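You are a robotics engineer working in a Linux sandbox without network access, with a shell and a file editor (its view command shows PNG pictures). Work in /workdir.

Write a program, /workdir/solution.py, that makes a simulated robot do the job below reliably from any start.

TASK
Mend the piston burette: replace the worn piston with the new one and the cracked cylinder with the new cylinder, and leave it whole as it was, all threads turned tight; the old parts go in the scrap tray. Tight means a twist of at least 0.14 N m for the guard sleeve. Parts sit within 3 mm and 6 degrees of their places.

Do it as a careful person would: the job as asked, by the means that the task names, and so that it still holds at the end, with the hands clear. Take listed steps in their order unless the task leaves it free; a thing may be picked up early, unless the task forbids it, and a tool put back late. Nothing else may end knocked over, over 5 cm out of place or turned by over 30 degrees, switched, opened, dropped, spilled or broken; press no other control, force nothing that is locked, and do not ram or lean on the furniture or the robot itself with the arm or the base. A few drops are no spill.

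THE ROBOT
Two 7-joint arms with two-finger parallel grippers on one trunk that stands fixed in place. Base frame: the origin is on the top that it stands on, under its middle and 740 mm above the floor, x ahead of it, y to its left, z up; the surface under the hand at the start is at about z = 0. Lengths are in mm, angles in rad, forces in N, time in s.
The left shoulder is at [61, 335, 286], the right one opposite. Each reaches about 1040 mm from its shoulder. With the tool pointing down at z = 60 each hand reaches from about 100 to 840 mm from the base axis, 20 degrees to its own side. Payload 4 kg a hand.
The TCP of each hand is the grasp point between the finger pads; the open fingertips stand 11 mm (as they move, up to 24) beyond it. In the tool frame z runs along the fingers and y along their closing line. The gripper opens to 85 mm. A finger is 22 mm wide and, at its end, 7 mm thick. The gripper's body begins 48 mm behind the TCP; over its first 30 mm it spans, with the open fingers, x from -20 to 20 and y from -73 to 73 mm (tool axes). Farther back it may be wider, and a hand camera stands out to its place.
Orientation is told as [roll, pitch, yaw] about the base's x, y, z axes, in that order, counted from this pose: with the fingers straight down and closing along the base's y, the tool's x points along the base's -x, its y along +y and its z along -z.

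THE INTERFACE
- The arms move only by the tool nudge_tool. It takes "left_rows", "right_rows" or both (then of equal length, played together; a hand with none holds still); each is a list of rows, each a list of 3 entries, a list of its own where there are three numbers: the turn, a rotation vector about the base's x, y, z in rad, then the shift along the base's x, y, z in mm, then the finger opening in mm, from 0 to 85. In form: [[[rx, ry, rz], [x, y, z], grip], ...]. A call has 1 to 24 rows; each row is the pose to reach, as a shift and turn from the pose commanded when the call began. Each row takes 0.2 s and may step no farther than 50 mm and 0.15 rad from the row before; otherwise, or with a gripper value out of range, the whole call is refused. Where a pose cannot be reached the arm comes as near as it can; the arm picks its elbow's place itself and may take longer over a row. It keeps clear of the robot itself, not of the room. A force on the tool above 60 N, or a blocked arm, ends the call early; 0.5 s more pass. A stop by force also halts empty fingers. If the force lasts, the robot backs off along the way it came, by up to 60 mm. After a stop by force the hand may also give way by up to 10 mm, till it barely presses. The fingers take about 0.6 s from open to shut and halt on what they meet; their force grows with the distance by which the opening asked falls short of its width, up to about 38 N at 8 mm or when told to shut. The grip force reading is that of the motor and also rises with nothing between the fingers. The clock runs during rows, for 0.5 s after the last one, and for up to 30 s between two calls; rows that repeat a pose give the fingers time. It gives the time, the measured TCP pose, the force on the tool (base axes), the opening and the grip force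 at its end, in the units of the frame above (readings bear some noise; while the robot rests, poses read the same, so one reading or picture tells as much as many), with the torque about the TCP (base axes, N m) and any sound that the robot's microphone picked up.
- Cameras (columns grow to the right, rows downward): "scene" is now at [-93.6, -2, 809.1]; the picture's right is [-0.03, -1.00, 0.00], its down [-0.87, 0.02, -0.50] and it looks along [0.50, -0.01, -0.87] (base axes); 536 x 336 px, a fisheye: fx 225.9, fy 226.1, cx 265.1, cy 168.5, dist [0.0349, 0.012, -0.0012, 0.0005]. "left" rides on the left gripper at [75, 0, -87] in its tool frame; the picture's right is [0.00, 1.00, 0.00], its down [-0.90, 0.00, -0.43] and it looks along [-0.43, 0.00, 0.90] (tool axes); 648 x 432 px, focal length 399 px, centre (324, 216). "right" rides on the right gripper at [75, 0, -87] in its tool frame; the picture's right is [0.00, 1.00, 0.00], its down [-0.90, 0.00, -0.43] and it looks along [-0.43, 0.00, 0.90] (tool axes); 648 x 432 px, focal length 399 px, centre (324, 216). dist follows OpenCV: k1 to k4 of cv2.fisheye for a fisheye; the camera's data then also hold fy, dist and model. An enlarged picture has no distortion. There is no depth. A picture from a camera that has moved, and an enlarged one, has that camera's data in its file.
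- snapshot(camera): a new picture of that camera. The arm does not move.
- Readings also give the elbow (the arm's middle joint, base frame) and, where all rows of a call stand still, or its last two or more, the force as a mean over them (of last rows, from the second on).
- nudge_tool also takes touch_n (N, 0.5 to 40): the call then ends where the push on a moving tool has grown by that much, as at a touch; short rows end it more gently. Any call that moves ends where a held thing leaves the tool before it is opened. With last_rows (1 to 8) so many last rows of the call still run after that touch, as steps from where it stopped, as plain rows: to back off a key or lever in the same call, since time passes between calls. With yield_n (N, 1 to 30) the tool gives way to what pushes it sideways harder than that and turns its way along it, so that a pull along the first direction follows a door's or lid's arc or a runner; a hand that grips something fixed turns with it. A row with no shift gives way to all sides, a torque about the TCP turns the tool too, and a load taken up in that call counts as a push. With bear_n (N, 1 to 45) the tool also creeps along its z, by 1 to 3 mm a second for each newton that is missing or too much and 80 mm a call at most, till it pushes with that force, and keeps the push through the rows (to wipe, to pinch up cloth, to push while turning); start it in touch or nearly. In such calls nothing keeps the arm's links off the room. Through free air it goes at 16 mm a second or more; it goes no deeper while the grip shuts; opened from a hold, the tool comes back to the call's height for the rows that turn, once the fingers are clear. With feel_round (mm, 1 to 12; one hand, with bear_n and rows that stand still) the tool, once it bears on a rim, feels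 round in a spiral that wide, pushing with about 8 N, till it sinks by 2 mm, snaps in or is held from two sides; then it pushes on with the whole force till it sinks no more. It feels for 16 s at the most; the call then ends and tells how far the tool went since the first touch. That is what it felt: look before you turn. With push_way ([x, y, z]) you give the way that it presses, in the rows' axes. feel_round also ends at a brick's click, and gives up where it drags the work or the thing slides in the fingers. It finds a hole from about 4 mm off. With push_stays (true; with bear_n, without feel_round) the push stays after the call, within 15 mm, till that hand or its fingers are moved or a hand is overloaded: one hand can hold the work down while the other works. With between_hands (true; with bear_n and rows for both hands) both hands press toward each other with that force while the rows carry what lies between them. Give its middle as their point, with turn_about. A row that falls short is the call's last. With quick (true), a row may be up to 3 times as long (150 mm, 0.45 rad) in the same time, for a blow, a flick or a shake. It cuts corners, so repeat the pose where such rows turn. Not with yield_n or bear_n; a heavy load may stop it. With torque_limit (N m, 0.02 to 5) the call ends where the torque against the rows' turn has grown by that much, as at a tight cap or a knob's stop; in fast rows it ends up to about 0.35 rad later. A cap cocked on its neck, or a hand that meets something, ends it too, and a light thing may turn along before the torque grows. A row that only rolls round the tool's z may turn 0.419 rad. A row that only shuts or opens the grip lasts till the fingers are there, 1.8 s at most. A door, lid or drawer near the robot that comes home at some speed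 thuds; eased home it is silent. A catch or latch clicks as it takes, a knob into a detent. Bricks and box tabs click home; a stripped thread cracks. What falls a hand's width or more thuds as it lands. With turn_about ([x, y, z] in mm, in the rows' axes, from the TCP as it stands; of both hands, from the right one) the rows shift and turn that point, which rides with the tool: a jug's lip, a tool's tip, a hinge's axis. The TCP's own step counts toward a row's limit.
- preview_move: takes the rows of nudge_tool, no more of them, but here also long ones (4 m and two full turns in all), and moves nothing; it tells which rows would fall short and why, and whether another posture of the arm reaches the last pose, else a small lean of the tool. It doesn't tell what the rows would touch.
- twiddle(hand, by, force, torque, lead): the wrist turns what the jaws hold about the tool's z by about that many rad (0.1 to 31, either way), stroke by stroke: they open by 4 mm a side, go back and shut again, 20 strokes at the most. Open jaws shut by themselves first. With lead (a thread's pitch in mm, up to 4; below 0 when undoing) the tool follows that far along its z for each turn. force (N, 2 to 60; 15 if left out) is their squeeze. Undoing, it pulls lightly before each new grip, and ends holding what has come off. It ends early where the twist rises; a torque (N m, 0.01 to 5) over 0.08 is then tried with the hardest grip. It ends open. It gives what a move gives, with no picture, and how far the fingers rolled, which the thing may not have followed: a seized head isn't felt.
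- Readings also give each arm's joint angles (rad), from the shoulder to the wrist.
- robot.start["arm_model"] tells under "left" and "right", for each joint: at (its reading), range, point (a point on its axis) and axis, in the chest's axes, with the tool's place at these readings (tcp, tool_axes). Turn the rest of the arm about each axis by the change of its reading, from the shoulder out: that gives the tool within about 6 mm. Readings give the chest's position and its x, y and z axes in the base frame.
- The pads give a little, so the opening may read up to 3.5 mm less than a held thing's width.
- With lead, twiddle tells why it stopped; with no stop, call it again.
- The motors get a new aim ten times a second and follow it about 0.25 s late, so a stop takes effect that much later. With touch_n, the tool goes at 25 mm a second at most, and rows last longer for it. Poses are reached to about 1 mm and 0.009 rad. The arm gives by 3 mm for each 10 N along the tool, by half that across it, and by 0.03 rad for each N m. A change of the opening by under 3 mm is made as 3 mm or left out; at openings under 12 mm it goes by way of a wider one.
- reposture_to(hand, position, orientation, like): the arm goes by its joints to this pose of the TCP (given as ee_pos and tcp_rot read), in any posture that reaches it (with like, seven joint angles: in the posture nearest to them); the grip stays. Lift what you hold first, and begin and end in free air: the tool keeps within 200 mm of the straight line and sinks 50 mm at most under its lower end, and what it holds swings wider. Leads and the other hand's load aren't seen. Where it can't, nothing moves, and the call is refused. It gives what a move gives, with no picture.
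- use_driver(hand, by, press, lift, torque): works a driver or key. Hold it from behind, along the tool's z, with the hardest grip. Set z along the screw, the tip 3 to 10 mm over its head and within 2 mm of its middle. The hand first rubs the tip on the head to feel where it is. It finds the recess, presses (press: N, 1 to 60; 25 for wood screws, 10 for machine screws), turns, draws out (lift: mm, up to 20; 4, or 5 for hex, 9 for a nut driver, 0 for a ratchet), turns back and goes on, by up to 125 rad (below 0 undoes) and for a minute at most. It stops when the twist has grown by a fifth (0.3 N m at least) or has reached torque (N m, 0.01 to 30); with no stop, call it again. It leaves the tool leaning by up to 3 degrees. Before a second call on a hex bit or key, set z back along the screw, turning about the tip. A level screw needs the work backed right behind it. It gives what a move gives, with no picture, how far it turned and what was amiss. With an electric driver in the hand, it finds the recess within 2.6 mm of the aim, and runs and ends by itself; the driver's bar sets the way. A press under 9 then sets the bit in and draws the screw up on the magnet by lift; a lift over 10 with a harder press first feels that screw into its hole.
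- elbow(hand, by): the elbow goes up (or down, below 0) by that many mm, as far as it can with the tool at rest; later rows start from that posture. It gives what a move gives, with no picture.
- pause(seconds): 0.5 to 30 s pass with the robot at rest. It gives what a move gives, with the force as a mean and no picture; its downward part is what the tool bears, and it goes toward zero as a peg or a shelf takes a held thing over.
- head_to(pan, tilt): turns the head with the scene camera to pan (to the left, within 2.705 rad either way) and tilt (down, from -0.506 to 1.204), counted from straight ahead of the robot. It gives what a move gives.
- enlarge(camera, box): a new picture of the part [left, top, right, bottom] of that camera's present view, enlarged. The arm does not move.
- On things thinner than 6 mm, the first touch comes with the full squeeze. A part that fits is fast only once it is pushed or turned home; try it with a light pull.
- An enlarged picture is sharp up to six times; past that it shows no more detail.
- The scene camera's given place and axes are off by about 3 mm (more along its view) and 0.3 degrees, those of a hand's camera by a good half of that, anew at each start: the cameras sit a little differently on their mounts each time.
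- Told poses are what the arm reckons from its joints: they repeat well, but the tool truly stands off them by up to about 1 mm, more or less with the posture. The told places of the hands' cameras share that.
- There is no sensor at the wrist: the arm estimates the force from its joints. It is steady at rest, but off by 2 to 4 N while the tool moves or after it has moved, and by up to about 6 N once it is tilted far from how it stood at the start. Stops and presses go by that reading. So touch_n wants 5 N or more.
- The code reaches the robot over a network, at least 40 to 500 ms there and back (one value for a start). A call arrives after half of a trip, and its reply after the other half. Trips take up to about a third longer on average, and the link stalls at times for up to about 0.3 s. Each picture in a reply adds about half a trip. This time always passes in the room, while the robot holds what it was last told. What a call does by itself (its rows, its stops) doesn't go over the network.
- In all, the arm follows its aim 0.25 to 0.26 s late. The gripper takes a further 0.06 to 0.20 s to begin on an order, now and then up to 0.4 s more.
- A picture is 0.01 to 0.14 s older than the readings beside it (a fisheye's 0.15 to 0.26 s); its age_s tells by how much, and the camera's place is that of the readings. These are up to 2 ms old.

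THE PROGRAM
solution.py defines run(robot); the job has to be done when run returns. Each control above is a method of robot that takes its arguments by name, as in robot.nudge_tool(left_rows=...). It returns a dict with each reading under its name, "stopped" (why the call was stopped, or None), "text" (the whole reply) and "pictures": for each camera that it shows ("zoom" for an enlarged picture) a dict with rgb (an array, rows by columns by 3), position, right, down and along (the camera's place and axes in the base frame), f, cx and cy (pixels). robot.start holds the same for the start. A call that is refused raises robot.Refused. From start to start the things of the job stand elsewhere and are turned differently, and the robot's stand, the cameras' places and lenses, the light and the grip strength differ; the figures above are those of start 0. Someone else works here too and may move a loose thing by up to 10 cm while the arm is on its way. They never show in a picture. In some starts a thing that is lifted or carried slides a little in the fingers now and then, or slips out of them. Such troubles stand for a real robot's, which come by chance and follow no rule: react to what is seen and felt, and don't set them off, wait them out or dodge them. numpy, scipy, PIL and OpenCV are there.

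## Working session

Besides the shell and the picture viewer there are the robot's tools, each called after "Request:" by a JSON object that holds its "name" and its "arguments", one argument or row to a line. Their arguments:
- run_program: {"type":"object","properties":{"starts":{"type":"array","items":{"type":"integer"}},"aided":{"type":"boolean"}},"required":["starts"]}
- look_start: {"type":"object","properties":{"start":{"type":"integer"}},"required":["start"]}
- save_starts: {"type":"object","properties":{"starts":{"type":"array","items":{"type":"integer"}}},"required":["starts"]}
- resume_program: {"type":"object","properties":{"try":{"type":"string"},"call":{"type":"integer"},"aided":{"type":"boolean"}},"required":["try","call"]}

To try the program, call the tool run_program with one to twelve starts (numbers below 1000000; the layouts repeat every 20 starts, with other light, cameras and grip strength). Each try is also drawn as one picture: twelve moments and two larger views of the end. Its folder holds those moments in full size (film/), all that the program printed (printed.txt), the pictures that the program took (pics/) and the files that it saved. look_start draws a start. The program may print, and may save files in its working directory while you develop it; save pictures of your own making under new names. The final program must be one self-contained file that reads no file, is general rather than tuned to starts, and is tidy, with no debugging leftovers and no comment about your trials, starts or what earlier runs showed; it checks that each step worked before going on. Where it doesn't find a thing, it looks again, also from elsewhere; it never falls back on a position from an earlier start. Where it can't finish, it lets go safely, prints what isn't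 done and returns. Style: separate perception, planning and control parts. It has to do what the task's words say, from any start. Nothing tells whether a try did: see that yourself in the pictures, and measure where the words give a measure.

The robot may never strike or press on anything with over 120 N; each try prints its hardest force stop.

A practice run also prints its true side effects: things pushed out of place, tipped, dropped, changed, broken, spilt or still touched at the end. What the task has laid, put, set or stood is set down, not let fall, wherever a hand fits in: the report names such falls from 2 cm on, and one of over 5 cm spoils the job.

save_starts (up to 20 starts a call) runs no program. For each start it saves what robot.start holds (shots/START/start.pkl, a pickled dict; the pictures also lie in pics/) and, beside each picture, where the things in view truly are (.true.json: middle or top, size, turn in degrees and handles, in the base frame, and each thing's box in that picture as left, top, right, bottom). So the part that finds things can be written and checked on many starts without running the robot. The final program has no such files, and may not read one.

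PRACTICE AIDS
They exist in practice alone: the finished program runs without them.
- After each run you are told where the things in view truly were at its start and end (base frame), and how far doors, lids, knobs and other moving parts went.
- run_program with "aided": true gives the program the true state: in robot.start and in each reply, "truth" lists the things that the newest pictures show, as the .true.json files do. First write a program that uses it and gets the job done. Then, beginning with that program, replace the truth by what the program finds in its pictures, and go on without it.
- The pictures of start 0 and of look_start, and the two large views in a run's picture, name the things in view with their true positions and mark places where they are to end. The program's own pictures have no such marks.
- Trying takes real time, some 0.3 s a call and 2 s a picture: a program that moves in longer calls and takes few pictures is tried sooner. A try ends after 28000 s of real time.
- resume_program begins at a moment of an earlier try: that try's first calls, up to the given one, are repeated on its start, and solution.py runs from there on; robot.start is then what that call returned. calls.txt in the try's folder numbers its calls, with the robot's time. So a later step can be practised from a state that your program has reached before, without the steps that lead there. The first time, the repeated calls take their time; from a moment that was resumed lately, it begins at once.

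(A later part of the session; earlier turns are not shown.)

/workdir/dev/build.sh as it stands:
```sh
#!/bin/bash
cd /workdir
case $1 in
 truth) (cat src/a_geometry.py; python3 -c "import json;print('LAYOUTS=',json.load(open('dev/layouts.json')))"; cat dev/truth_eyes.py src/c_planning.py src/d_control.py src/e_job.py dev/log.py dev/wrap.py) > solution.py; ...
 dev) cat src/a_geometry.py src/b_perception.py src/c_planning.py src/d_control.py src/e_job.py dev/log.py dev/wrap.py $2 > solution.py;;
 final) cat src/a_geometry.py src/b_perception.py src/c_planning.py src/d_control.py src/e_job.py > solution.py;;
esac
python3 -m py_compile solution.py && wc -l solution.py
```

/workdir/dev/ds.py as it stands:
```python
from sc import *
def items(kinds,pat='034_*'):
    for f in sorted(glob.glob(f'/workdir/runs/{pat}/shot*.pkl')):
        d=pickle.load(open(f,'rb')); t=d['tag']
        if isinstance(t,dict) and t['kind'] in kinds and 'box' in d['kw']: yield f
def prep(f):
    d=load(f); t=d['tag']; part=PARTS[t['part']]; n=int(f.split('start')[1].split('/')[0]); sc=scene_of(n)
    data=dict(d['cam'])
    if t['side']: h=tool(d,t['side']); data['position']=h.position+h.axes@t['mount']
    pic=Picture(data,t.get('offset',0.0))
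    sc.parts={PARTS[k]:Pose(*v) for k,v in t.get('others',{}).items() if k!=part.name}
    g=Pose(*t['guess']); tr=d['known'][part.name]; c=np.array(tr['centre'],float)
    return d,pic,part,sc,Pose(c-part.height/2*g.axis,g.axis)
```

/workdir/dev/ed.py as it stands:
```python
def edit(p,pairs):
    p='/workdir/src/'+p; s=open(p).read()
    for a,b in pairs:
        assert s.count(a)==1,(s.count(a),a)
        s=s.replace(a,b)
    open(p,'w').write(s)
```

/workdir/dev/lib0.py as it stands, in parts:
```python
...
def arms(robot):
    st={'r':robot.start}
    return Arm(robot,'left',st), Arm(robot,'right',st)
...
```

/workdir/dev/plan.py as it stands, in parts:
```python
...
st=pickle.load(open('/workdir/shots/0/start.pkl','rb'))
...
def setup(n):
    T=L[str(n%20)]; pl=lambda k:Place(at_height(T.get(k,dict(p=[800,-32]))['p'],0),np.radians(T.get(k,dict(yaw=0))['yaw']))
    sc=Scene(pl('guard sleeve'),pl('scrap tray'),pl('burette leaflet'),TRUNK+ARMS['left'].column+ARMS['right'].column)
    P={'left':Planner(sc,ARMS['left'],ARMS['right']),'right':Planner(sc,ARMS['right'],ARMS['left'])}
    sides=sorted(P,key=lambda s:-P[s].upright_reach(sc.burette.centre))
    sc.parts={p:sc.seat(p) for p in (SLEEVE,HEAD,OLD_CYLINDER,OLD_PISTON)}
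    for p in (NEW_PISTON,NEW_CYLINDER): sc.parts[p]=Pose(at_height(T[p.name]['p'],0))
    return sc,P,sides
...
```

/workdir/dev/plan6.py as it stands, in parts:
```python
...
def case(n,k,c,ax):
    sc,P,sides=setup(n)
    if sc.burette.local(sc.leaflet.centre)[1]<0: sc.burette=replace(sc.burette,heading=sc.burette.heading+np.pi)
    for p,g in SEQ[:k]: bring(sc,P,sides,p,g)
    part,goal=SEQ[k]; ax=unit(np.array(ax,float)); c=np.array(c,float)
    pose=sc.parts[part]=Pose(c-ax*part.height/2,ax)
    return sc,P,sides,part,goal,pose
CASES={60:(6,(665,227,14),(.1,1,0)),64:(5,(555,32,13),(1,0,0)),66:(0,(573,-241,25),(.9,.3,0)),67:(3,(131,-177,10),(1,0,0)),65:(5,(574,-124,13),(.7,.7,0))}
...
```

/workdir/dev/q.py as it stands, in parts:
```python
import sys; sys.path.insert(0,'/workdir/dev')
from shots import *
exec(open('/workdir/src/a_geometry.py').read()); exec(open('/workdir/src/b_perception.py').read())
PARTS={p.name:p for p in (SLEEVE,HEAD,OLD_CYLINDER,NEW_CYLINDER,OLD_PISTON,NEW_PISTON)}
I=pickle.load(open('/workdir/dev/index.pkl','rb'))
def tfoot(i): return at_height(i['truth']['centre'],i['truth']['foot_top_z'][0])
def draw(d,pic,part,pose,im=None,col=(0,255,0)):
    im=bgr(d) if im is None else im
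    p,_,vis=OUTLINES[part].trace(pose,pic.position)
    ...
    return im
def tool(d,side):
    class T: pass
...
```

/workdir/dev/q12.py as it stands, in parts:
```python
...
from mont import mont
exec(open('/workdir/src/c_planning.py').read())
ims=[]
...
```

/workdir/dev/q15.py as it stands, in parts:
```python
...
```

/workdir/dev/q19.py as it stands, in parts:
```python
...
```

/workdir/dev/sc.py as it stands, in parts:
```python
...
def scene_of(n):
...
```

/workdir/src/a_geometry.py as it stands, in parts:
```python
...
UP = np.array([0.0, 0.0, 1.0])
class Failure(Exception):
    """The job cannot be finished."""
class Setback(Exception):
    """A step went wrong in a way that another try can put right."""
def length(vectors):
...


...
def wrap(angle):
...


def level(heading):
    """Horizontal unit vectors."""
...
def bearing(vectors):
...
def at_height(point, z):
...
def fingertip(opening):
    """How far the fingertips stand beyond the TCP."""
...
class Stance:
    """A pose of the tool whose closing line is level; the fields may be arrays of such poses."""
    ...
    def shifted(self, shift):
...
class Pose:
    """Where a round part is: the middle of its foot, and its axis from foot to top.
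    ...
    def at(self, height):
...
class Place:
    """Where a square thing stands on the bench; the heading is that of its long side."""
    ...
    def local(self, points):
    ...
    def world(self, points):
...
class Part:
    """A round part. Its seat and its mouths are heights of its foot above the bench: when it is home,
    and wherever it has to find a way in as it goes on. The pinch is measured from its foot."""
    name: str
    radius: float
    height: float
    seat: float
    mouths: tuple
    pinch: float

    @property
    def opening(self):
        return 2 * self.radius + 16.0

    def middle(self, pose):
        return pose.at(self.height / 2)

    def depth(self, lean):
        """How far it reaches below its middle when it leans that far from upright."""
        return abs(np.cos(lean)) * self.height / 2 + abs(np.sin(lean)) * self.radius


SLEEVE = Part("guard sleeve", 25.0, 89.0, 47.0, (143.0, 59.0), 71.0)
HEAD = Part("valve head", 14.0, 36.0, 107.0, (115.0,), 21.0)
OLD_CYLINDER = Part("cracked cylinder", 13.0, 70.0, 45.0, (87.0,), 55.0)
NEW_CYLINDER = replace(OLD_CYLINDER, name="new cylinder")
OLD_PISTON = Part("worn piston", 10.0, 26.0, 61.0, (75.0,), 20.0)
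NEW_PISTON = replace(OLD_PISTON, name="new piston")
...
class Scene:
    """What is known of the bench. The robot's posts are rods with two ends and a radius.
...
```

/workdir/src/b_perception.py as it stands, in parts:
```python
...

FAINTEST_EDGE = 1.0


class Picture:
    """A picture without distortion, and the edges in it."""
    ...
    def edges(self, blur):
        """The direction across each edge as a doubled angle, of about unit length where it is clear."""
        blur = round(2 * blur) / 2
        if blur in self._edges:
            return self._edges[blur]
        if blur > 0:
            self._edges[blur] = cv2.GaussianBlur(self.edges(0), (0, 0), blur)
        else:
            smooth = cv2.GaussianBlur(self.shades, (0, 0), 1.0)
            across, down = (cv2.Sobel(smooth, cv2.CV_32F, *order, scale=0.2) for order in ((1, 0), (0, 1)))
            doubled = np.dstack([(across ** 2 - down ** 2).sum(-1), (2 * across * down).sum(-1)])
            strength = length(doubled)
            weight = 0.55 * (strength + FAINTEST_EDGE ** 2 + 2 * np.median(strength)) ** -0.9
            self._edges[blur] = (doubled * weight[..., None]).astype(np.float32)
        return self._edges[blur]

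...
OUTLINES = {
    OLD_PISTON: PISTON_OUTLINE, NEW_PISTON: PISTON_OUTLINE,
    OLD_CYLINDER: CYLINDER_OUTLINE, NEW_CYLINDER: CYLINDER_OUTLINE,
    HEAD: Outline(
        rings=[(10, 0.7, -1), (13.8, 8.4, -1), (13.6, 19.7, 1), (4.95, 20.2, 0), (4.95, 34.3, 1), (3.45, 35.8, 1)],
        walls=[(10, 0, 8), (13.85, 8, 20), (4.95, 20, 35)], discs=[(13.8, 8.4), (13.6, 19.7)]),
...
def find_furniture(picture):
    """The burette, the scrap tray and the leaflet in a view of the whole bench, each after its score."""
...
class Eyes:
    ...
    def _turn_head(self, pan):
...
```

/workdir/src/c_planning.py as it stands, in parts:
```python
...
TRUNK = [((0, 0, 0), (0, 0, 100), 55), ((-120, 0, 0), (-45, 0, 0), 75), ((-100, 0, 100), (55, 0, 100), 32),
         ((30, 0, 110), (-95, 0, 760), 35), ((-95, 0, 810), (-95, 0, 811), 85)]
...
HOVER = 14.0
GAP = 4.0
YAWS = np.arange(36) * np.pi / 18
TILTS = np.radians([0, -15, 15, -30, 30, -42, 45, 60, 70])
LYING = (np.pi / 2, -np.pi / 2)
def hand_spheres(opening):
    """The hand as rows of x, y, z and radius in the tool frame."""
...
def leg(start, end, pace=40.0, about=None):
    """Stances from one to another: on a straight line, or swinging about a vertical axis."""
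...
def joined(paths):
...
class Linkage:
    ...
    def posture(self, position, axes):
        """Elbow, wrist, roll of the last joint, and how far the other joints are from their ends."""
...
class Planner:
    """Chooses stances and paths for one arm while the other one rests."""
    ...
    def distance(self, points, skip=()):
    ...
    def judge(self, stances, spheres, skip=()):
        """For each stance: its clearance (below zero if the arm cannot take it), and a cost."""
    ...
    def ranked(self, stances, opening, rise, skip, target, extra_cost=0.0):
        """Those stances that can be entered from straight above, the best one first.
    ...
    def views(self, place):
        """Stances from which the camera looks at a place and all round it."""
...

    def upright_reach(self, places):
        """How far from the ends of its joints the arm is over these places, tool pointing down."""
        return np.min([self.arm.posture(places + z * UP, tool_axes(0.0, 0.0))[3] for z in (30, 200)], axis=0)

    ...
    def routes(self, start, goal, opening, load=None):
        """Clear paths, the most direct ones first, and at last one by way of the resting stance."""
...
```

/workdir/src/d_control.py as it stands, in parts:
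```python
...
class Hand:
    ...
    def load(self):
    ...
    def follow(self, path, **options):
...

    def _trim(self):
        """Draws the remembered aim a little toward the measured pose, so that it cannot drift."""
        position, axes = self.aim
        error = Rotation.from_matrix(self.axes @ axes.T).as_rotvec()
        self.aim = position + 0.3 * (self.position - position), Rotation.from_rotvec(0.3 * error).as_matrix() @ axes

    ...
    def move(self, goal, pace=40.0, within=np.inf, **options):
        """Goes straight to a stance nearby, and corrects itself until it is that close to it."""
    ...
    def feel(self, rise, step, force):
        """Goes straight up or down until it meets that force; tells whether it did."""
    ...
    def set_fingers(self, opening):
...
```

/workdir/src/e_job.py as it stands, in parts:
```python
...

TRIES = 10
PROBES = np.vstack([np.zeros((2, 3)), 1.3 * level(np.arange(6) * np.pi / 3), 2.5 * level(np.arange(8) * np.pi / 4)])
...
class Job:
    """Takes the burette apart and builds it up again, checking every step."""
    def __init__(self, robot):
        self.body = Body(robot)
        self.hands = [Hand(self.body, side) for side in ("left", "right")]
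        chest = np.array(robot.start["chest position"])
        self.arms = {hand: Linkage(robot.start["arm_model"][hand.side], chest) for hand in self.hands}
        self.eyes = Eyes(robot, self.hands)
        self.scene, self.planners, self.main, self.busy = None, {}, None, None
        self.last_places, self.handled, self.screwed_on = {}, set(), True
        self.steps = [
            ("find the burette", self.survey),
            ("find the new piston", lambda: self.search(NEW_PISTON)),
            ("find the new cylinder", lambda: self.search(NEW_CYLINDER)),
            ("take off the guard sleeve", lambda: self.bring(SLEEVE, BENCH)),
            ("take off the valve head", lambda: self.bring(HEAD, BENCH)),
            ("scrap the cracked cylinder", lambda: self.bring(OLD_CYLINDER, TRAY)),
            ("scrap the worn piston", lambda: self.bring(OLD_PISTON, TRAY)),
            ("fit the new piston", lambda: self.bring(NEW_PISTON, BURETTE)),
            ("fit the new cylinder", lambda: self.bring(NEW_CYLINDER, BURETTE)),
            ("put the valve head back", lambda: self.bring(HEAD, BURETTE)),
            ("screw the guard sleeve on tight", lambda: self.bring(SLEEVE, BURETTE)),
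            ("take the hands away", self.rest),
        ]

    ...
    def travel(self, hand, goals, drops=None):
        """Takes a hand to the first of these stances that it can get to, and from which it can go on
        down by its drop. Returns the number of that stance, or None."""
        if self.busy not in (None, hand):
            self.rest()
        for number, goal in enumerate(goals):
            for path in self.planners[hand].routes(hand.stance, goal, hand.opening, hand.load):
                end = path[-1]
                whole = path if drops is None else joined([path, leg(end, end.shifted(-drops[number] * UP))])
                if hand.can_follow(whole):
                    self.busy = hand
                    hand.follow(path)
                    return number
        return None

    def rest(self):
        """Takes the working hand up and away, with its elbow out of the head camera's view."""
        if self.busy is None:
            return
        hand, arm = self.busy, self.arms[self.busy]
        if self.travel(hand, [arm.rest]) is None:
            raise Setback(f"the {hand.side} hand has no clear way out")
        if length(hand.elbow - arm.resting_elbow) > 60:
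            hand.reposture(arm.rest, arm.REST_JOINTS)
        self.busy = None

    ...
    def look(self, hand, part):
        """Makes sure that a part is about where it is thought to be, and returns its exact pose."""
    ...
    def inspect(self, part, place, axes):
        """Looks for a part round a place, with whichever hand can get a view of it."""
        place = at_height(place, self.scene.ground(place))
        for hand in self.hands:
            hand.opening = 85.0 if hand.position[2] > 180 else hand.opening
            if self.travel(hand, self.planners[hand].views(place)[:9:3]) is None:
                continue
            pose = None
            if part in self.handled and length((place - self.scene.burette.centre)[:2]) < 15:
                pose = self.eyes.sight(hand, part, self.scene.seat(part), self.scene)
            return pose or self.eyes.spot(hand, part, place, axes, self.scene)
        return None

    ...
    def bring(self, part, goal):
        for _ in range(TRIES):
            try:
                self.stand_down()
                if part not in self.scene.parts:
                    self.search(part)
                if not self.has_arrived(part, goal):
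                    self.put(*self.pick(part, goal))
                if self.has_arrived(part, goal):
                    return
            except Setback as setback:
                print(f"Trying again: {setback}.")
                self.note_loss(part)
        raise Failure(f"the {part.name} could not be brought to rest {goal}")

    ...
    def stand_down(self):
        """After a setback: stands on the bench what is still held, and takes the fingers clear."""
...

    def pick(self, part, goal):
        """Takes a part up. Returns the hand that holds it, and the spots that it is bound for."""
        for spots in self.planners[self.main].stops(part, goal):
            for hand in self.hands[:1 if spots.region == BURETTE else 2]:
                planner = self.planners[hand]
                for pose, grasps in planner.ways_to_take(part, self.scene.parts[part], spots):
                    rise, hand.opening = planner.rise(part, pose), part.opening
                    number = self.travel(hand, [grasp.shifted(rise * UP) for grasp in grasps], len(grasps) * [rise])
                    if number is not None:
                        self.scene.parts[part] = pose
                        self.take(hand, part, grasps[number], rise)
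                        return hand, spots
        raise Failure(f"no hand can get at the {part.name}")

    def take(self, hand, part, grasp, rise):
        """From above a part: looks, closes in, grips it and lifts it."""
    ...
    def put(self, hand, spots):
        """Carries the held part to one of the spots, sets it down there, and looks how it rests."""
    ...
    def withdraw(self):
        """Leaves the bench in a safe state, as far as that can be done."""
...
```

```bash
cd /workdir; python3 - <<'E'
import sys; sys.path.insert(0,'dev')
from ed import edit
edit('b_perception.py',[("""            smooth = cv2.GaussianBlur(self.shades, (0, 0), 1.0)
            across""","""            smooth = cv2.GaussianBlur(self.shades, (0, 0), 1.0)
            smooth += (COLOUR_WEIGHT - 1) * (smooth - smooth.mean(-1, keepdims=True))
            across"""),("FAINTEST_EDGE = 1.0\n","FAINTEST_EDGE = 1.0\nCOLOUR_WEIGHT = 1.0\n")])
E
cd dev; for w in 1 3; do echo CW $w; CW=$w python3 q18.py | sed -n '2p;9p' | cut -c1-200; ( time CW=$w python3 q19.py '032_*' 1 ) 2>&1 | grep -v -E "^$|user|sys"; done
```

```text
CW 1
(np.float64(0.2917533058800507), Pose(foot=array([ 489.53823704, -108.29993841,   13.05      ]), axis=array([-0.94075014,  0.33910054,  0.        ])))
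0.4 (array([-0.0143093]), array([-0.13991018])) [-0.07710974]
grip  cracked cylinder  n 24 score min 0.72 med 0.80 err med 1.2 max 2.6
grip  guard sleeve      n 57 score min 0.67 med 0.80 err med 1.0 max 1.9
grip  new cylinder      n 36 score min 0.60 med 0.68 err med 1.1 max 2.3
grip  new piston        n 27 score min 0.69 med 0.77 err med 0.9 max 1.8
grip  valve head        n 48 score min 0.70 med 0.80 err med 1.2 max 2.1
grip  worn piston       n 24 score min 0.59 med 0.70 err med 1.2 max 2.5
loose cracked cylinder  n 12 score min 0.80 med 0.84 err med 0.6 max 1.4
loose guard sleeve      n 24 score min 0.67 med 0.77 err med 0.9 max 1.9
loose new cylinder      n 24 score min 0.56 med 0.72 err med 0.7 max 1.6
loose new piston        n 14 score min 0.64 med 0.83 err med 0.8 max 1.9
loose valve head        n 24 score min 0.56 med 0.81 err med 0.8 max 1.9
loose worn piston       n 12 score min 0.78 med 0.84 err med 0.8 max 1.3
seat  cracked cylinder  n 12 score min 0.72 med 0.86 err med 0.9 max 1.8
seat  guard sleeve      n 23 score min 0.79 med 0.89 err med 0.7 max 1.9
seat  new cylinder      n 12 score min 0.75 med 0.81 err med 1.2 max 2.8
seat  new piston        n 12 score min 0.76 med 0.81 err med 0.7 max 1.5
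seat  valve head        n 24 score min 0.74 med 0.82 err med 0.8 max 2.1
seat  worn piston       n 12 score min 0.71 med 0.86 err med 0.6 max 1.5
real	1m46.706s
CW 3
(np.float64(0.28735854302092423), Pose(foot=array([ 489.58634097, -108.31665807,   13.05      ]), axis=array([-0.93968189,  0.34204964,  0.        ])))
0.4 (array([0.13466791]), array([0.0699704])) [0.10231916]
grip  cracked cylinder  n 24 score min 0.87 med 0.94 err med 0.9 max 2.2
grip  guard sleeve      n 57 score min 0.71 med 0.83 err med 1.0 max 1.9
grip  new cylinder      n 36 score min 0.64 med 0.72 err med 1.0 max 2.1
grip  new piston        n 27 score min 0.71 med 0.77 err med 0.9 max 1.8
grip  valve head        n 48 score min 0.81 med 0.89 err med 1.3 max 2.1
grip  worn piston       n 24 score min 0.66 med 0.78 err med 1.2 max 2.5
loose cracked cylinder  n 12 score min 0.91 med 1.03 err med 0.5 max 1.4
loose guard sleeve      n 24 score min 0.69 med 0.81 err med 0.9 max 1.9
loose new cylinder      n 24 score min 0.63 med 0.76 err med 0.7 max 1.6
loose new piston        n 14 score min 0.70 med 0.86 err med 0.8 max 1.8
loose valve head        n 24 score min 0.73 med 0.92 err med 0.8 max 2.0
loose worn piston       n 12 score min 0.93 med 0.97 err med 0.8 max 1.3
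seat  cracked cylinder  n 12 score min 0.87 med 0.95 err med 1.0 max 1.8
seat  guard sleeve      n 23 score min 0.83 med 0.92 err med 0.7 max 1.5
seat  new cylinder      n 12 score min 0.82 med 0.86 err med 1.2 max 2.8
seat  new piston        n 12 score min 0.78 med 0.81 err med 0.7 max 1.5
seat  valve head        n 24 score min 0.87 med 0.92 err med 0.8 max 2.1
seat  worn piston       n 12 score min 0.82 med 0.96 err med 0.6 max 1.5
real	1m34.699s
```

```bash
cd /workdir/dev; for w in 5 8 12; do echo CW $w; CW=$w python3 q18.py | sed -n '2p;6p;8,11p' | cut -c1-170; done; for w in 1 3 6; do echo CW $w; CW=$w python3 q15.py wide,head | cut -c1-250; done
```

```text
CW 5
(np.float64(0.35457662245242744), Pose(foot=array([ 546.23384588, -149.12154337,   13.05      ]), axis=array([0.69816279, 0.71593905, 0.        ])))
(np.float64(0.3558955877068147), Pose(foot=array([ 548.3841607 , -151.20473983,   13.05      ]), axis=array([0.69631022, 0.71774095, 0.        ]))) 1.4703346897111678
1.4 (array([0.1474508]), array([0.09094264])) [0.11919672]
0.4 (array([0.23923002]), array([0.17835918])) [0.2087946]
0.12 (array([0.25562669]), array([0.17920801])) [0.21741735]
(np.float64(0.2293157648350183), Pose(foot=array([ 553.34650807, -152.83161091,   14.50526506]), axis=array([0.66979193, 0.74254884, 0.        ])))
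CW 8
(np.float64(0.39597580376139757), Pose(foot=array([ 546.12405448, -149.08859983,   13.05      ]), axis=array([0.70067183, 0.7134837 , 0.        ])))
(np.float64(0.39376873460066153), Pose(foot=array([ 546.09729327, -149.10198137,   13.05      ]), axis=array([0.70105412, 0.71310807, 0.        ]))) 1.4703346897111678
1.4 (array([0.20809007]), array([0.1378077])) [0.17294889]
0.4 (array([0.33390837]), array([0.14030369])) [0.23710603]
0.12 (array([0.35791764]), array([0.14197451])) [0.24994608]
(np.float64(0.3324260289541973), Pose(foot=array([ 551.19082149, -150.51383822,   15.97102438]), axis=array([0.69552278, 0.71850405, 0.        ])))
CW 12
(np.float64(0.437612575972551), Pose(foot=array([ 546.24972213, -149.21871611,   13.05      ]), axis=array([0.69749327, 0.71659134, 0.        ])))
(np.float64(0.4373119627794709), Pose(foot=array([ 546.03501653, -149.06557122,   13.05      ]), axis=array([0.70397094, 0.71022878, 0.        ]))) 1.4703346897111678
1.4 (array([0.25599831]), array([0.10298369])) [0.179491]
0.4 (array([0.39718373]), array([0.11957942])) [0.25838157]
0.12 (array([0.42143657]), array([0.12425053])) [0.27284355]
(np.float64(0.32906172672945494), Pose(foot=array([ 551.38531497, -150.71147243,   15.68143675]), axis=array([0.68083067, 0.73244085, 0.        ])))
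CW 1
('head', 'cracked cylinder') 1 / 1 scores [0.53] maxerr 3.2 t 2.3 []
('head', 'guard sleeve') 8 / 8 scores [0.7, 0.72, 0.77] maxerr 6.4 t 2.9 []
('head', 'new cylinder') 1 / 2 scores [0.38] maxerr 2.3 t 2.0 [('480626', 0.34, 84.7, 0.0, 0.0)]
('head', 'new piston') 4 / 6 scores [0.72, 0.74, 0.77] maxerr 2.0 t 2.8 [('580397', 0.73, 8.9, 0.0, 0.0), ('580438', 0.93, 12.0, 1.0, -1.0)]
('head', 'valve head') 1 / 2 scores [0.71] maxerr 6.4 t 4.5 [('580259', 0.82, 4.7, 0.79, 0.0)]
('head', 'worn piston') 3 / 4 scores [0.49, 0.72, 0.87] maxerr 3.1 t 3.0 [('480417', 0.67, 5.9, 0.0, 0.0)]
('wide', 'cracked cylinder') 4 / 4 scores [0.6, 0.62, 0.62] maxerr 2.5 t 2.2 []
('wide', 'guard sleeve') 32 / 32 scores [0.65, 0.68, 0.7] maxerr 5.6 t 2.7 []
('wide', 'new cylinder') 6 / 8 scores [0.39, 0.41, 0.46] maxerr 2.0 t 1.8 [('480608', 0.42, 32.7, 0.0, 0.0), ('580461', 0.37, 79.3, 0.0, 0.0)]
('wide', 'new piston') 20 / 24 scores [0.69, 0.7, 0.74] maxerr 1.2 t 2.9 [('580420', 0.72, 13.3, -1.0, -1.0), ('580425', 1.24, 12.4, 1.0, -1.0), ('580430', 0.82, 12.1, 1.0, -1.0), ('580434', 0.86, 12.0, 1.0, -1.0)]
('wide', 'valve head') 7 / 8 scores [0.61, 0.67, 0.72] maxerr 1.8 t 4.4 [('480248', 0.85, 6.7, -1.0, 0.0)]
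('wide', 'worn piston') 15 / 16 scores [0.57, 0.58, 0.65] maxerr 2.3 t 2.9 [('590360', 0.68, 6.7, 0.0, 0.0)]
CW 3
('head', 'cracked cylinder') 1 / 1 scores [0.82] maxerr 3.1 t 1.9 []
('head', 'guard sleeve') 8 / 8 scores [0.8, 0.82, 0.87] maxerr 6.4 t 2.8 []
('head', 'new cylinder') 1 / 2 scores [0.51] maxerr 0.5 t 2.1 [('480626', 0.33, 84.7, 0.0, 0.0)]
('head', 'new piston') 4 / 6 scores [0.73, 0.74, 0.77] maxerr 2.0 t 3.0 [('580397', 0.73, 8.9, 0.0, 0.0), ('580438', 0.95, 12.0, 1.0, -1.0)]
('head', 'valve head') 2 / 2 scores [0.81, 0.88] maxerr 6.2 t 4.5 []
('head', 'worn piston') 4 / 4 scores [0.63, 0.75, 0.76] maxerr 3.8 t 3.1 []
('wide', 'cracked cylinder') 4 / 4 scores [0.82, 0.86, 0.87] maxerr 2.5 t 1.9 []
('wide', 'guard sleeve') 32 / 32 scores [0.62, 0.71, 0.76] maxerr 5.6 t 2.7 []
('wide', 'new cylinder') 7 / 8 scores [0.48, 0.49, 0.54] maxerr 2.0 t 2.0 [('580461', 0.4, 51.0, 1.0, 0.0)]
('wide', 'new piston') 20 / 24 scores [0.7, 0.7, 0.74] maxerr 1.3 t 2.8 [('580420', 0.84, 12.0, 1.0, -1.0), ('580425', 1.24, 12.4, 1.0, -1.0), ('580430', 0.87, 12.0, 1.0, -1.0), ('580434', 0.9, 12.0, 1.0, -1.0)]
('wide', 'valve head') 6 / 8 scores [0.67, 0.79, 0.81] maxerr 1.3 t 4.2 [('480240', 0.8, 1.8, 0.7, 0.0), ('480248', 0.98, 8.1, -0.95, 0.0)]
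('wide', 'worn piston') 15 / 16 scores [0.68, 0.69, 0.69] maxerr 2.4 t 3.0 [('590360', 0.83, 6.8, 0.0, 0.0)]
CW 6
('head', 'cracked cylinder') 1 / 1 scores [0.98] maxerr 3.1 t 2.4 []
('head', 'guard sleeve') 8 / 8 scores [0.87, 0.89, 0.92] maxerr 6.4 t 2.7 []
('head', 'new cylinder') 2 / 2 scores [0.45, 0.59] maxerr 1.6 t 2.0 []
('head', 'new piston') 4 / 6 scores [0.73, 0.75, 0.77] maxerr 2.1 t 2.8 [('580397', 0.72, 8.8, 0.0, 0.0), ('580438', 1.0, 12.0, 1.0, -1.0)]
('head', 'valve head') 2 / 2 scores [0.89, 0.96] maxerr 6.3 t 4.1 []
('head', 'worn piston') 4 / 4 scores [0.73, 0.8, 0.82] maxerr 3.9 t 3.0 []
('wide', 'cracked cylinder') 4 / 4 scores [0.97, 1.03, 1.04] maxerr 2.5 t 2.0 []
('wide', 'guard sleeve') 31 / 32 scores [0.73, 0.74, 0.81] maxerr 1.9 t 2.7 [('590223', 0.58, 0.6, -1.0, -1.0)]
('wide', 'new cylinder') 7 / 8 scores [0.57, 0.58, 0.58] maxerr 1.7 t 1.8 [('580461', 0.43, 51.0, 1.0, 0.0)]
('wide', 'new piston') 20 / 24 scores [0.71, 0.71, 0.74] maxerr 1.2 t 2.8 [('580420', 0.92, 11.9, 1.0, -1.0), ('580425', 1.24, 12.4, 1.0, -1.0), ('580430', 0.94, 12.0, 1.0, -1.0), ('580434', 0.95, 12.0, 1.0, -1.0)]
('wide', 'valve head') 6 / 8 scores [0.74, 0.84, 0.88] maxerr 1.4 t 4.1 [('480240', 0.9, 1.9, 0.72, 0.0), ('480248', 1.09, 8.2, -0.92, 0.0)]
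('wide', 'worn piston') 14 / 16 scores [0.71, 0.74, 0.75] maxerr 2.4 t 2.9 [('480413', 0.77, 6.7, 0.0, 0.0), ('590360', 0.92, 6.8, 0.0, 0.0)]
```

```bash
cd /workdir/dev; CW=5 python3 q19.py '032_*' 1; for w in 1 5; do echo CW $w; CW=$w python3 q9.py 032 | cut -c1-200; done
```

```text
grip  cracked cylinder  n 24 score min 0.96 med 1.02 err med 1.0 max 2.4
grip  guard sleeve      n 57 score min 0.73 med 0.84 err med 1.0 max 1.9
grip  new cylinder      n 36 score min 0.65 med 0.74 err med 1.0 max 2.2
grip  new piston        n 27 score min 0.70 med 0.77 err med 0.9 max 1.8
grip  valve head        n 48 score min 0.86 med 0.93 err med 1.3 max 2.1
grip  worn piston       n 24 score min 0.70 med 0.84 err med 1.3 max 2.5
loose cracked cylinder  n 12 score min 0.96 med 1.12 err med 0.5 max 1.4
loose guard sleeve      n 24 score min 0.68 med 0.82 err med 0.9 max 1.9
loose new cylinder      n 24 score min 0.67 med 0.78 err med 0.7 max 1.6
loose new piston        n 14 score min 0.73 med 0.87 err med 0.8 max 1.9
loose valve head        n 24 score min 0.79 med 0.97 err med 0.8 max 2.0
loose worn piston       n 12 score min 1.01 med 1.05 err med 0.8 max 1.3
seat  cracked cylinder  n 12 score min 0.95 med 1.00 err med 1.0 max 1.8
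seat  guard sleeve      n 23 score min 0.87 med 0.94 err med 0.7 max 1.5
seat  new cylinder      n 12 score min 0.85 med 0.89 err med 1.0 max 2.8
seat  new piston        n 12 score min 0.79 med 0.82 err med 0.7 max 1.5
seat  valve head        n 24 score min 0.93 med 0.97 err med 0.8 max 1.9
seat  worn piston       n 12 score min 0.88 med 1.03 err med 0.6 max 1.5
CW 1
45 pis TRUE 1.09 e1 (1.09); cyl TRUE 0.57 e3 (0.56)
46 pis false 0.99 [114. 252.]; cyl TRUE 0.60 e4 (0.60)
47 pis false 0.61 [194. -71.]; pis false 0.64 [195. -71.]; pis TRUE 1.03 e2 (1.03); cyl TRUE 0.63 e1 (0.63)
48 pis TRUE 0.81 e2 (0.81); cyl false 0.45 [279. 177.]; cyl TRUE 0.51 e3 (0.51)
49 pis TRUE 1.09 e1 (1.09); cyl false 0.38 [150. 158.]; cyl false 0.39 [151. 159.]; cyl TRUE 0.66 e4 (0.66)
51 pis false 0.95 [361. 243.]; cyl false 0.31 [334. 228.]; cyl false 0.31 [182.  75.]; cyl TRUE 0.60 e5 (0.60)
52 pis false 0.55 [244. -22.]; pis TRUE 0.90 e2 (0.90); cyl false 0.35 [176. 201.]; cyl false 0.39 [180. 204.]; cyl TRUE 0.56 e2 (0.56)
54 pis TRUE 0.97 e1 (0.96); cyl false 0.37 [291.  70.]; cyl TRUE 0.55 e2 (0.55)
56 pis TRUE 1.06 e1 (1.06); cyl false 0.41 [208.  96.]; cyl false 0.34 [-49. -84.]; cyl TRUE 0.68 e3 (0.68)
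58 pis TRUE 0.64 e1 (0.64); cyl false 0.38 [294. -59.]; cyl TRUE 0.58 e1 (0.58)
63 pis false 0.32 [193. 171.]; pis false 0.31 [ 87. -42.]; pis TRUE 1.02 e1 (1.02); cyl false 0.41 [187.  26.]; cyl TRUE 0.46 e4 (0.46)
70 pis TRUE 0.97 e2 (0.97); cyl TRUE 0.37 e3 (0.37); cyl TRUE 0.36 e3 (0.39)
CW 5
45 pis TRUE 1.08 e1 (1.08); cyl TRUE 0.60 e4 (0.60)
46 pis false 0.98 [114. 253.]; cyl TRUE 0.65 e4 (0.65)
47 pis false 0.65 [195. -71.]; pis false 0.70 [195. -71.]; pis TRUE 1.04 e2 (1.03); cyl TRUE 0.71 e1 (0.71)
48 pis TRUE 0.86 e2 (0.86); cyl false 0.40 [279. 177.]; cyl TRUE 0.55 e3 (0.55)
49 pis TRUE 1.10 e1 (1.10); cyl false 0.38 [150. 158.]; cyl false 0.39 [151. 158.]; cyl TRUE 0.73 e4 (0.73)
51 pis false 0.93 [361. 243.]; cyl false 0.30 [179.  75.]; cyl false 0.31 [182.  75.]; cyl TRUE 0.64 e5 (0.64)
52 pis false 0.53 [244. -22.]; pis TRUE 0.90 e2 (0.90); cyl false 0.39 [176. 201.]; cyl false 0.36 [176. 201.]; cyl TRUE 0.61 e2 (0.61)
54 pis TRUE 1.01 e1 (1.01); cyl false 0.37 [291.  70.]; cyl TRUE 0.60 e2 (0.59)
56 pis TRUE 1.07 e1 (1.07); cyl false 0.41 [208.  96.]; cyl false 0.31 [-50. -84.]; cyl TRUE 0.75 e3 (0.75)
58 pis TRUE 0.68 e1 (0.68); cyl false 0.34 [294. -57.]; cyl TRUE 0.63 e1 (0.63)
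63 pis false 0.31 [193. 171.]; pis false 0.30 [ 87. -42.]; pis TRUE 1.02 e1 (1.02); cyl false 0.41 [187.  26.]; cyl TRUE 0.51 e4 (0.51)
70 pis TRUE 0.97 e2 (0.97); cyl TRUE 0.50 e2 (0.48); cyl TRUE 0.47 e2 (0.47); cyl false 0.33 [172. -47.]; cyl false 0.31 [ 16. 311.]
```

```bash
cd /workdir/dev; grep -l find_furniture *.py; cat q7.py | head -30
```

```text
q2.py
from q import *
import json
L=json.load(open('/workdir/dev/layouts.json'))
def feats(pic,part,pose):
    s=np.log(cv2.GaussianBlur(pic.shades,(0,0),1.0)+12); s=s-np.median(s[::4,::4],axis=(0,1))
    f=np.dstack([s[...,0]-s[...,2],s[...,1]])
    hs=np.linspace(0.1,1,7)*part.height
    side=unit(np.cross(pose.axis,pose.foot-pic.position))
    pts=(pose.at(hs)[:,None]+np.array([-.5,0,.5])[:,None]*part.radius*side)
    return pic.sample(f,pic.pixels(pts)).reshape(-1,2)
from collections import defaultdict
S=defaultdict(list)
for i in I:
    if i['truth'] is None or i['kind']=='grip': continue
    d=load(i['f']); T=tool(d,i['side']); d['cam']['position']=T.position+T.axes@[75,0,-87]
    pic=Picture(d['cam']); part=PARTS[i['part']]; p=Pose(tfoot(i))
    f=feats(pic,part,p); where='mount' if p.foot[2]>30 else 'tray' if p.foot[2]>2 else 'bench'
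    S[part.name,where,'wide' if i['reach']>50 else 'near'].append(np.percentile(f,[25,50,75],axis=0))
for n in range(20,40):
    for f in sorted(glob.glob(f'/workdir/runs/0[12][09]_start{n}/shot001[0-8].pkl')):
        d=load(f); pic=Picture(d['cam'])
        for part in (NEW_PISTON,NEW_CYLINDER):
            p=Pose(at_height(L[str(n%20)][part.name]['p'],0))
            if pic.shows(p.at(np.array([0,part.height]))).all(): S[part.name,'bench','head'].append(np.percentile(feats(pic,part,p),[25,50,75],axis=0))
for k,v in sorted(S.items()):
    v=np.array(v); print(k,len(v),'warm q25/50/75 min..max',*[f'{v[:,j,0].min():.2f}..{v[:,j,0].max():.2f}' for j in range(3)],' light',*[f'{v[:,j,1].min():.2f}..{v[:,j,1].max():.2f}' for j in range(3)])
```

```bash
cd /workdir/dev; cat > q20.py <<'E'
from sc import *
from multiprocessing import Pool
def one(r):
    n=int(r.split('start')[1]); sc=scene_of(n)
    for f in sorted(glob.glob(r+'/shot*.pkl'))[:3]:
        d=load(f)
        if 'box' in d['kw'] and d['kw']['camera']=='scene':
            F=find_furniture(Picture(d['cam']))
            return [[s,length(p.centre-t.centre),np.degrees(abs(wrap(2*(p.heading-t.heading))/2))] for (s,p),t in zip(F,(sc.burette,sc.tray,sc.leaflet))]+[[n,0,0]]
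if __name__=='__main__':
    with Pool(2) as P: R=np.array([r for r in P.map(one,sorted(glob.glob('/workdir/runs/03[026]_*')+glob.glob('/workdir/runs/029_*'))) if r])
    print(len(R),'layouts',len(set(R[:,3,0]%20)))
    for k,n in enumerate(('base','tray','leaflet')): print(n,'score min %.2f med %.2f'%(R[:,k,0].min(),np.median(R[:,k,0])),'err',np.sort(R[:,k,1])[-3:].round(1),'deg',np.sort(R[:,k,2])[-3:].round(1))
E
for w in 1 5; do echo CW $w; CW=$w python3 q20.py; done
```

```text
CW 1
29 layouts 20
base score min 0.71 med 0.78 err [10.2 10.9 12.5] deg [0.9 1.  1.5]
tray score min 0.97 med 1.03 err [ 9.5 10.1 10.7] deg [0.8 0.8 0.9]
leaflet score min 0.83 med 0.93 err [14.4 15.6 15.9] deg [1.2 1.3 1.5]
CW 5
29 layouts 20
base score min 0.71 med 0.80 err [10.6 10.6 12.6] deg [1.  1.3 1.6]
tray score min 1.07 med 1.19 err [ 9.4  9.7 10.8] deg [0.6 0.7 0.7]
leaflet score min 0.83 med 0.93 err [14.4 15.  15.3] deg [1.3 1.4 1.9]
```

```bash
cd /workdir; sed -i 's/^COLOUR_WEIGHT = 1.0/COLOUR_WEIGHT = 5.0/' src/b_perception.py; cd dev; cat > plan7.py <<'E'
from plan6 import *
sc,P,sides,part,goal,pose=case(65,*CASES[65]); del sc.parts[part]
p=P['right']; st=Stance(np.array([617.8,58.6,141.4]),2.098,-0.726); sp=hand_spheres(85)
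print(len(list(p.routes(st,p.arm.rest,85.0))))
for h in (0,30,60,100,150,200,250,300,400):
    s=joined([leg(st.shifted(h*UP),st.shifted(h*UP))]); print(h,p.judge(s,sp)[0].round(),[np.round(x,2) for x in p.arm.posture(s.position,s.axes)[2:]])
rng=np.random.default_rng(0); bad=0;tot=0
for n in range(20):
    sc,P,sides=setup(n)
    if sc.burette.local(sc.leaflet.centre)[1]<0: sc.burette=replace(sc.burette,heading=sc.burette.heading+np.pi)
    for _ in range(12):
        c=sc.burette.world(np.array([rng.uniform(-600,600),rng.uniform(-300,470),0]))
        for s in sides:
            for v in P[s].views(c)[:1]:
                a=next(P[s].routes(P[s].arm.rest,v,85.),False) is not False; b=next(P[s].routes(v,P[s].arm.rest,85.),False) is not False
                tot+=1
                if not(a and b): bad+=1; print(n,s,c.round(),a,b,round(np.degrees(v.tilt)))
print(bad,tot)
E
python3 plan7.py
```

```text
0
0 [5.] [array([1.25]), array([0.18])]
30 [5.] [array([1.29]), array([0.14])]
60 [5.] [array([1.34]), array([0.09])]
100 [-1.] [array([1.42]), array([-0.02])]
150 [-1.] [array([1.57]), array([-0.3])]
200 [-1.] [array([1.69]), array([-0.45])]
250 [-1.] [array([1.73]), array([-0.45])]
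300 [-1.] [array([1.78]), array([-0.45])]
400 [-1.] [array([1.87]), array([-0.45])]
0 left [ 611. -376.    0.] False False -42
0 left [ -90. -379.    0.] False False -42
0 left [ -66. -429.    0.] False False -42
0 right [  43. -276.    0.] False False -42
2 right [499. 549.   0.] False False -42
2 right [  42. -295.    0.] False False -42
2 left [ -97. -402.    0.] False False -42
2 right [-26. 247.   0.] False False -42
2 right [471. 110.   0.] False False -42
2 right [-102.  373.    0.] False False -42
2 left [ 11. 165.   0.] False False -30
2 right [583. 411.   0.] False False -42
2 right [-61. 212.   0.] False False -30
2 left [-61. 212.   0.] False False -30
2 right [ 572. -105.    0.] False False -15
3 left [513.  65.   0.] False False -30
3 right [474. 202.   0.] False False -30
3 right [469. 562.   0.] False False -42
3 left [ 653. -413.    0.] False False -42
3 left [ 645. -477.    0.] False False -42
4 left [1018.  291.    0.] False False -42
4 left [912. 369.   0.] False False -42
4 left [ -1. 222.   0.] False False -30
4 left [ 687. -320.    0.] False False -42
4 left [ 813. -330.    0.] False False -42
4 right [860.  53.   0.] False False -42
4 left [860.  53.   0.] False False -30
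4 right [ 960. -291.    0.] False False -42
6 right [609. 212.   0.] False False -42
6 right [411. 606.   0.] False False -42
6 left [   6. -433.    0.] False False -42
6 left [ -46. -338.    0.] False False -42
7 left [674. 187.   0.] False False 15
7 left [ 646. -201.    0.] False False -42
7 left [ 484. -511.    0.] False False -42
7 left [609. 125.   0.] False False -15
8 left [  14. -455.    0.] False False -42
9 left [ 548. -445.    0.] False False -42
10 left [ -75. -303.    0.] False False -42
10 right [  32. -206.    0.] False False -30
11 right [-92. 262.   0.] False False -30
11 right [450. 583.   0.] False False -42
11 left [ 658. -426.    0.] False False -42
12 right [677. 503.   0.] False False 45
13 right [-44.  94.   0.] False False -30
13 left [-44.  94.   0.] False False -15
13 right [522. 571.   0.] False False 45
13 left [ -76. -279.    0.] False False -42
13 left [  11. -332.    0.] False False -42
13 right [-124.  185.    0.] False False -30
14 right [457. 585.   0.] False False -42
14 right [ -35. -134.    0.] False False -30
14 right [672. 127.   0.] False False 30
15 left [  91. -571.    0.] False False -42
16 left [ 641. -422.    0.] False False -42
16 left [ 591. -404.    0.] False False -42
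16 right [730. 357.   0.] False False -42
16 right [771. 212.   0.] False False -42
18 left [ 28. 290.   0.] False False -42
19 right [1024. -305.    0.] False False -42
19 right [897. 125.   0.] False False -42
19 left [897. 125.   0.] False False -42
19 right [935. -35.   0.] False False -42
19 left [935. -35.   0.] False False -42
64 447
```

```bash
cd /workdir; python3 - <<'E'
import sys; sys.path.insert(0,'dev')
from ed import edit
edit('c_planning.py',[("""    def upright_reach(self, places):""",'''    def strokes(self, part):
        """Ways to draw a lying part toward the open under the shut fingertips: each is a stance that
        touches it, the stroke of the fingers, and how far the part goes. Rolling, it goes half as far."""
        pose = self.scene.parts[part]
        crest = pose.at(part.waist) + part.radius * UP
        ways = level(bearing(pose.axis) + np.arange(4) * np.pi / 2)
        room = sum(self.distance(at_height(crest, z) + 50 * ways, [part]).clip(0, 150) for z in (15, 60, 150))
        for number in np.argsort(-room)[:2]:
            stroke, shift = STROKE * ways[number], STROKE * ways[number] / (1 + number % 2)
            position = crest - (stroke - shift) / 2 + fingertip(0.0) * UP
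            stances = Stance(np.tile(position, (len(YAWS), 1)), YAWS, 0 * YAWS)
            gaps, cost = self.judge(stances.shifted(stroke), hand_spheres(0.0), [part])
            cost = np.where(gaps > GAP, cost + 5 * (level(YAWS + np.pi / 2) @ ways[number]) ** 2, np.inf)
            for stance in self.ranked(stances, 0.0, 3 * HOVER, [part], crest, cost)[:9:3]:
                yield stance, stroke, shift

    def upright_reach(self, places):'''),("GAP = 4.0\n","GAP = 4.0\nSTROKE = 32.0\n")])
edit('a_geometry.py',[("""The pinch is measured from its foot.\"\"\"""","""Its pinch, where the fingers take it, and its
    waist, where it is wide and lies steady, are measured from its foot.\"\"\""""),("    pinch: float\n","    pinch: float\n    waist: float\n"),
("(143.0, 59.0), 71.0)","(143.0, 59.0), 71.0, 44.0)"),("(115.0,), 21.0)","(115.0,), 21.0, 14.0)"),("(87.0,), 55.0)","(87.0,), 55.0, 35.0)"),("(75.0,), 20.0)","(75.0,), 20.0, 12.0)")])
edit('e_job.py',[("""                    self.busy = hand
                    hand.follow(path)
""","""                    self.busy = hand
                    hand.follow(path)
                    self.trail.append(path)
"""),
("""        if self.travel(hand, [arm.rest]) is None:
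            raise Setback(f"the {hand.side} hand has no clear way out")
""","""        while self.travel(hand, [arm.rest]) is None:
            if not self.trail:
                raise Failure(f"the {hand.side} hand has no clear way out")
            hand.retrace(self.trail.pop())
"""),
("        self.busy = None\n\n    # ---------------------------------------------------------------- looking","        self.busy, self.trail = None, []\n\n    # ---------------------------------------------------------------- looking"),
("self.scene, self.planners, self.main, self.busy = None, {}, None, None","self.scene, self.planners, self.main, self.busy, self.trail = None, {}, None, None, []"),
("""            hand.opening = 85.0 if hand.position[2] > 180 else hand.opening
            if self.travel(hand, self.planners[hand].views(place)[:9:3]) is None:
                continue
""","""            if self.travel(hand, self.planners[hand].views(place)[:9:3]) is None:
                continue
            if hand.opening < 85:
                hand.set_fingers(85)
"""),
("""                    self.put(*self.pick(part, goal))
""","""                    self.shift(part, goal)
"""),
("""    def pick(self, part, goal):
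        \"\"\"Takes a part up. Returns the hand that holds it, and the spots that it is bound for.\"\"\"
""","""    def shift(self, part, goal):
        \"\"\"Takes a part to its goal, or else to where it is easier to take.\"\"\"
"""),
("""                        return hand, spots
        raise Failure(f"no hand can get at the {part.name}")
""","""                        return self.put(hand, spots)
        return self.coax(part)

    def coax(self, part):
        \"\"\"Draws a lying part out of a corner in which the fingers cannot get round it.\"\"\"
        pose = self.scene.parts[part]
        for hand in self.hands if pose.lean > 0.3 else ():
            for stance, stroke, shift in self.planners[hand].strokes(part):
                hand.opening = 0.0
                if self.travel(hand, [stance.shifted(3 * HOVER * UP)], [3 * HOVER]) is not None:
                    stance = stance.shifted(part.middle(self.look(hand, part)) - part.middle(pose))
                    hand.is_down = True
                    hand.move(stance.shifted(6 * UP), pace=10, within=1.0, touch_n=15)
                    hand.feel(-12, 1.0, 5)
                    hand.move(hand.stance.shifted(stroke), pace=4)
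                    self.scene.parts[part] = replace(pose, foot=self.scene.parts[part].foot + shift)
                    self.stand_down()
                    self.look(hand, part)
                    return
        raise Failure(f"no hand can get at the {part.name}")
"""),("TRIES = 10","TRIES = 16")])
edit('d_control.py',[("""    def _trim(self):""","""    def retrace(self, path):
        self.move(path[-1])
        self.follow(path[::-1])

    def _trim(self):""")])
E
cat > dev/res.py <<'E'

def _run(robot):
    print(list(robot.start.keys()), list(robot.start.get('pictures',{})))
E
cat src/[a-e]_*.py dev/log.py dev/res.py > /dev/null; (cat src/[a-e]_*.py; echo 'def run(robot): print(list(robot.start.keys()), list(robot.start.get("pictures",{})))') > solution.py; for s in 60 64 66 67; do tail -2 runs/036_start$s/calls.txt | cut -c1-120; done
```

```text
355 741.2 s preview_move
356 746.1 s nudge_tool
219 430.8 s preview_move
220 435.7 s nudge_tool
109 265.7 s preview_move
110 269.6 s nudge_tool
154 326.7 s nudge_tool
155 330.3 s reposture_to
```

Request:
{"name": "resume_program", "arguments": {
  "try": "036_start64",
  "call": 220,
  "aided": true
}}

```text
start 64: the program ran to its end; ended at 436 s after 0 calls; force stops 0; side effects: none; picture: runs/037_start64/film.png
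truly, at the start (base frame, mm): new cylinder middle [567.0, 61.0, 35.0], turned -18.0 degrees; valve head middle [550.0, -42.0, 125.0], turned 0.0 degrees; guard sleeve middle [550.0, -42.0, 92.0], turned 0.0 degrees; scrap top [800.0, -32.0, 4.0], turned 0.0 degrees; burette leaflet middle [470.0, 262.0, 133.0], turned 2.0 degrees
truly, at the end (base frame, mm): new cylinder middle [555.0, 32.0, 13.0], turned 89.0 degrees; valve head middle [370.0, 38.0, 18.0], turned 20.0 degrees; guard sleeve middle [569.0, -221.0, 45.0], turned -137.0 degrees; worn piston middle [834.0, -33.0, 17.0], turned -82.0 degrees; cracked cylinder middle [763.0, -50.0, 39.0], turned 110.0 degrees; scrap top [800.0, -32.0, 4.0], turned 0.0 degrees
['stopped', 'text', 'clock', 'left_ee_pos', 'left_tcp_rot', 'left_force', 'left_moment', 'left_gripper_width', 'left_grip_force', 'left_joint angles', 'left_elbow', 'right_ee_pos', 'right_tcp_rot', 'right_force', 'right_moment', 'right_gripper_width', 'right_grip_force', 'right_joint angles', 'right_elbow', "right joints allow a turn about the tool's z of", 'chest position', 'chest axes', 'head pan, tilt', 'truth', 'pictures', 'arm_model'] []
```

```bash
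cd /workdir; cat > dev/mkres.sh <<'E'
#!/bin/bash
# usage: mkres.sh START STEP 'part name' x y  'extra python'
cd /workdir
(python3 -c "import json;print('LAY=',json.load(open('dev/layouts.json'))[str($1%20)]);print('STEP=$2; LOST=\"$3\"; AT=($4,$5); KNOWN=${6:-dict()}')"; cat dev/probe.py dev/res.py) > dev/_x.py; dev/build.sh dev dev/_x.py
E
chmod +x dev/mkres.sh; cat > dev/res.py <<'E'

def _run(robot):
    robot.start['pictures']={s:robot.snapshot(camera=s)['pictures'][s] for s in ('left','right')}
    job=Job(robot); job.eyes._turn_head(0.0)
    pl=lambda k:Place(at_height(LAY.get(k,dict(p=[800,-32]))['p'],0),np.radians(LAY.get(k,dict(yaw=0))['yaw']))
    sc=job.scene=Scene(pl('guard sleeve'),pl('scrap tray'),pl('burette leaflet'),TRUNK+[p for a in job.arms.values() for p in a.column])
    if sc.burette.local(sc.leaflet.centre)[1]<0: sc.burette=replace(sc.burette,heading=sc.burette.heading+np.pi)
    for h,o in (job.hands,job.hands[::-1]): job.planners[h]=Planner(sc,job.arms[h],job.arms[o])
    job.hands.sort(key=lambda h:-job.planners[h].upright_reach(sc.burette.centre)); job.main=job.hands[0]
    parts={p.name:p for p in OUTLINES}; job.handled=set(parts.values()); job.screwed_on=False
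    for n,p in parts.items():
        c=KNOWN.get(n) or robot.truth.get(n,{}).get('centre')
        if c is not None and n!=LOST: sc.parts[p]=Pose(np.array(c,float)-p.height/2*UP)
    print({p.name:q.foot.round().tolist() for p,q in sc.parts.items()})
    job.last_places[parts[LOST]]=np.array([*AT,0.])
    for name,step in job.steps[STEP:STEP+1]+job.steps[-1:]:
        try: step()
        except (Failure,Setback) as t: print('Stopped',t); job.withdraw(); return
    print('OK')
E
dev/mkres.sh 64 8 'new cylinder' 555 32
```

```text
1819 solution.py
```

Request:
{"name": "resume_program", "arguments": {
  "try": "036_start64",
  "call": 220,
  "aided": true
}}

```text
start 64: the program ran to its end; ended at 771 s after 208 calls; force stops 0; side effects: none; picture: runs/038_start64/film.png
truly, at the start (base frame, mm): new cylinder middle [567.0, 61.0, 35.0], turned -18.0 degrees; valve head middle [550.0, -42.0, 125.0], turned 0.0 degrees; guard sleeve middle [550.0, -42.0, 92.0], turned 0.0 degrees; scrap top [800.0, -32.0, 4.0], turned 0.0 degrees; burette leaflet middle [470.0, 262.0, 133.0], turned 2.0 degrees
truly, at the end (base frame, mm): new piston middle [550.0, -42.0, 74.0], turned -176.0 degrees; new cylinder middle [578.0, 31.0, 13.0], turned 90.0 degrees; guard sleeve middle [569.0, -221.0, 45.0], turned -137.0 degrees; worn piston middle [834.0, -33.0, 17.0], turned -82.0 degrees; cracked cylinder middle [763.0, -50.0, 39.0], turned 110.0 degrees; scrap top [800.0, -32.0, 4.0], turned 0.0 degrees
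Trying again: the new cylinder is not where it was.
Stopped the new cylinder could not be brought to rest on the burette cpu 80
```

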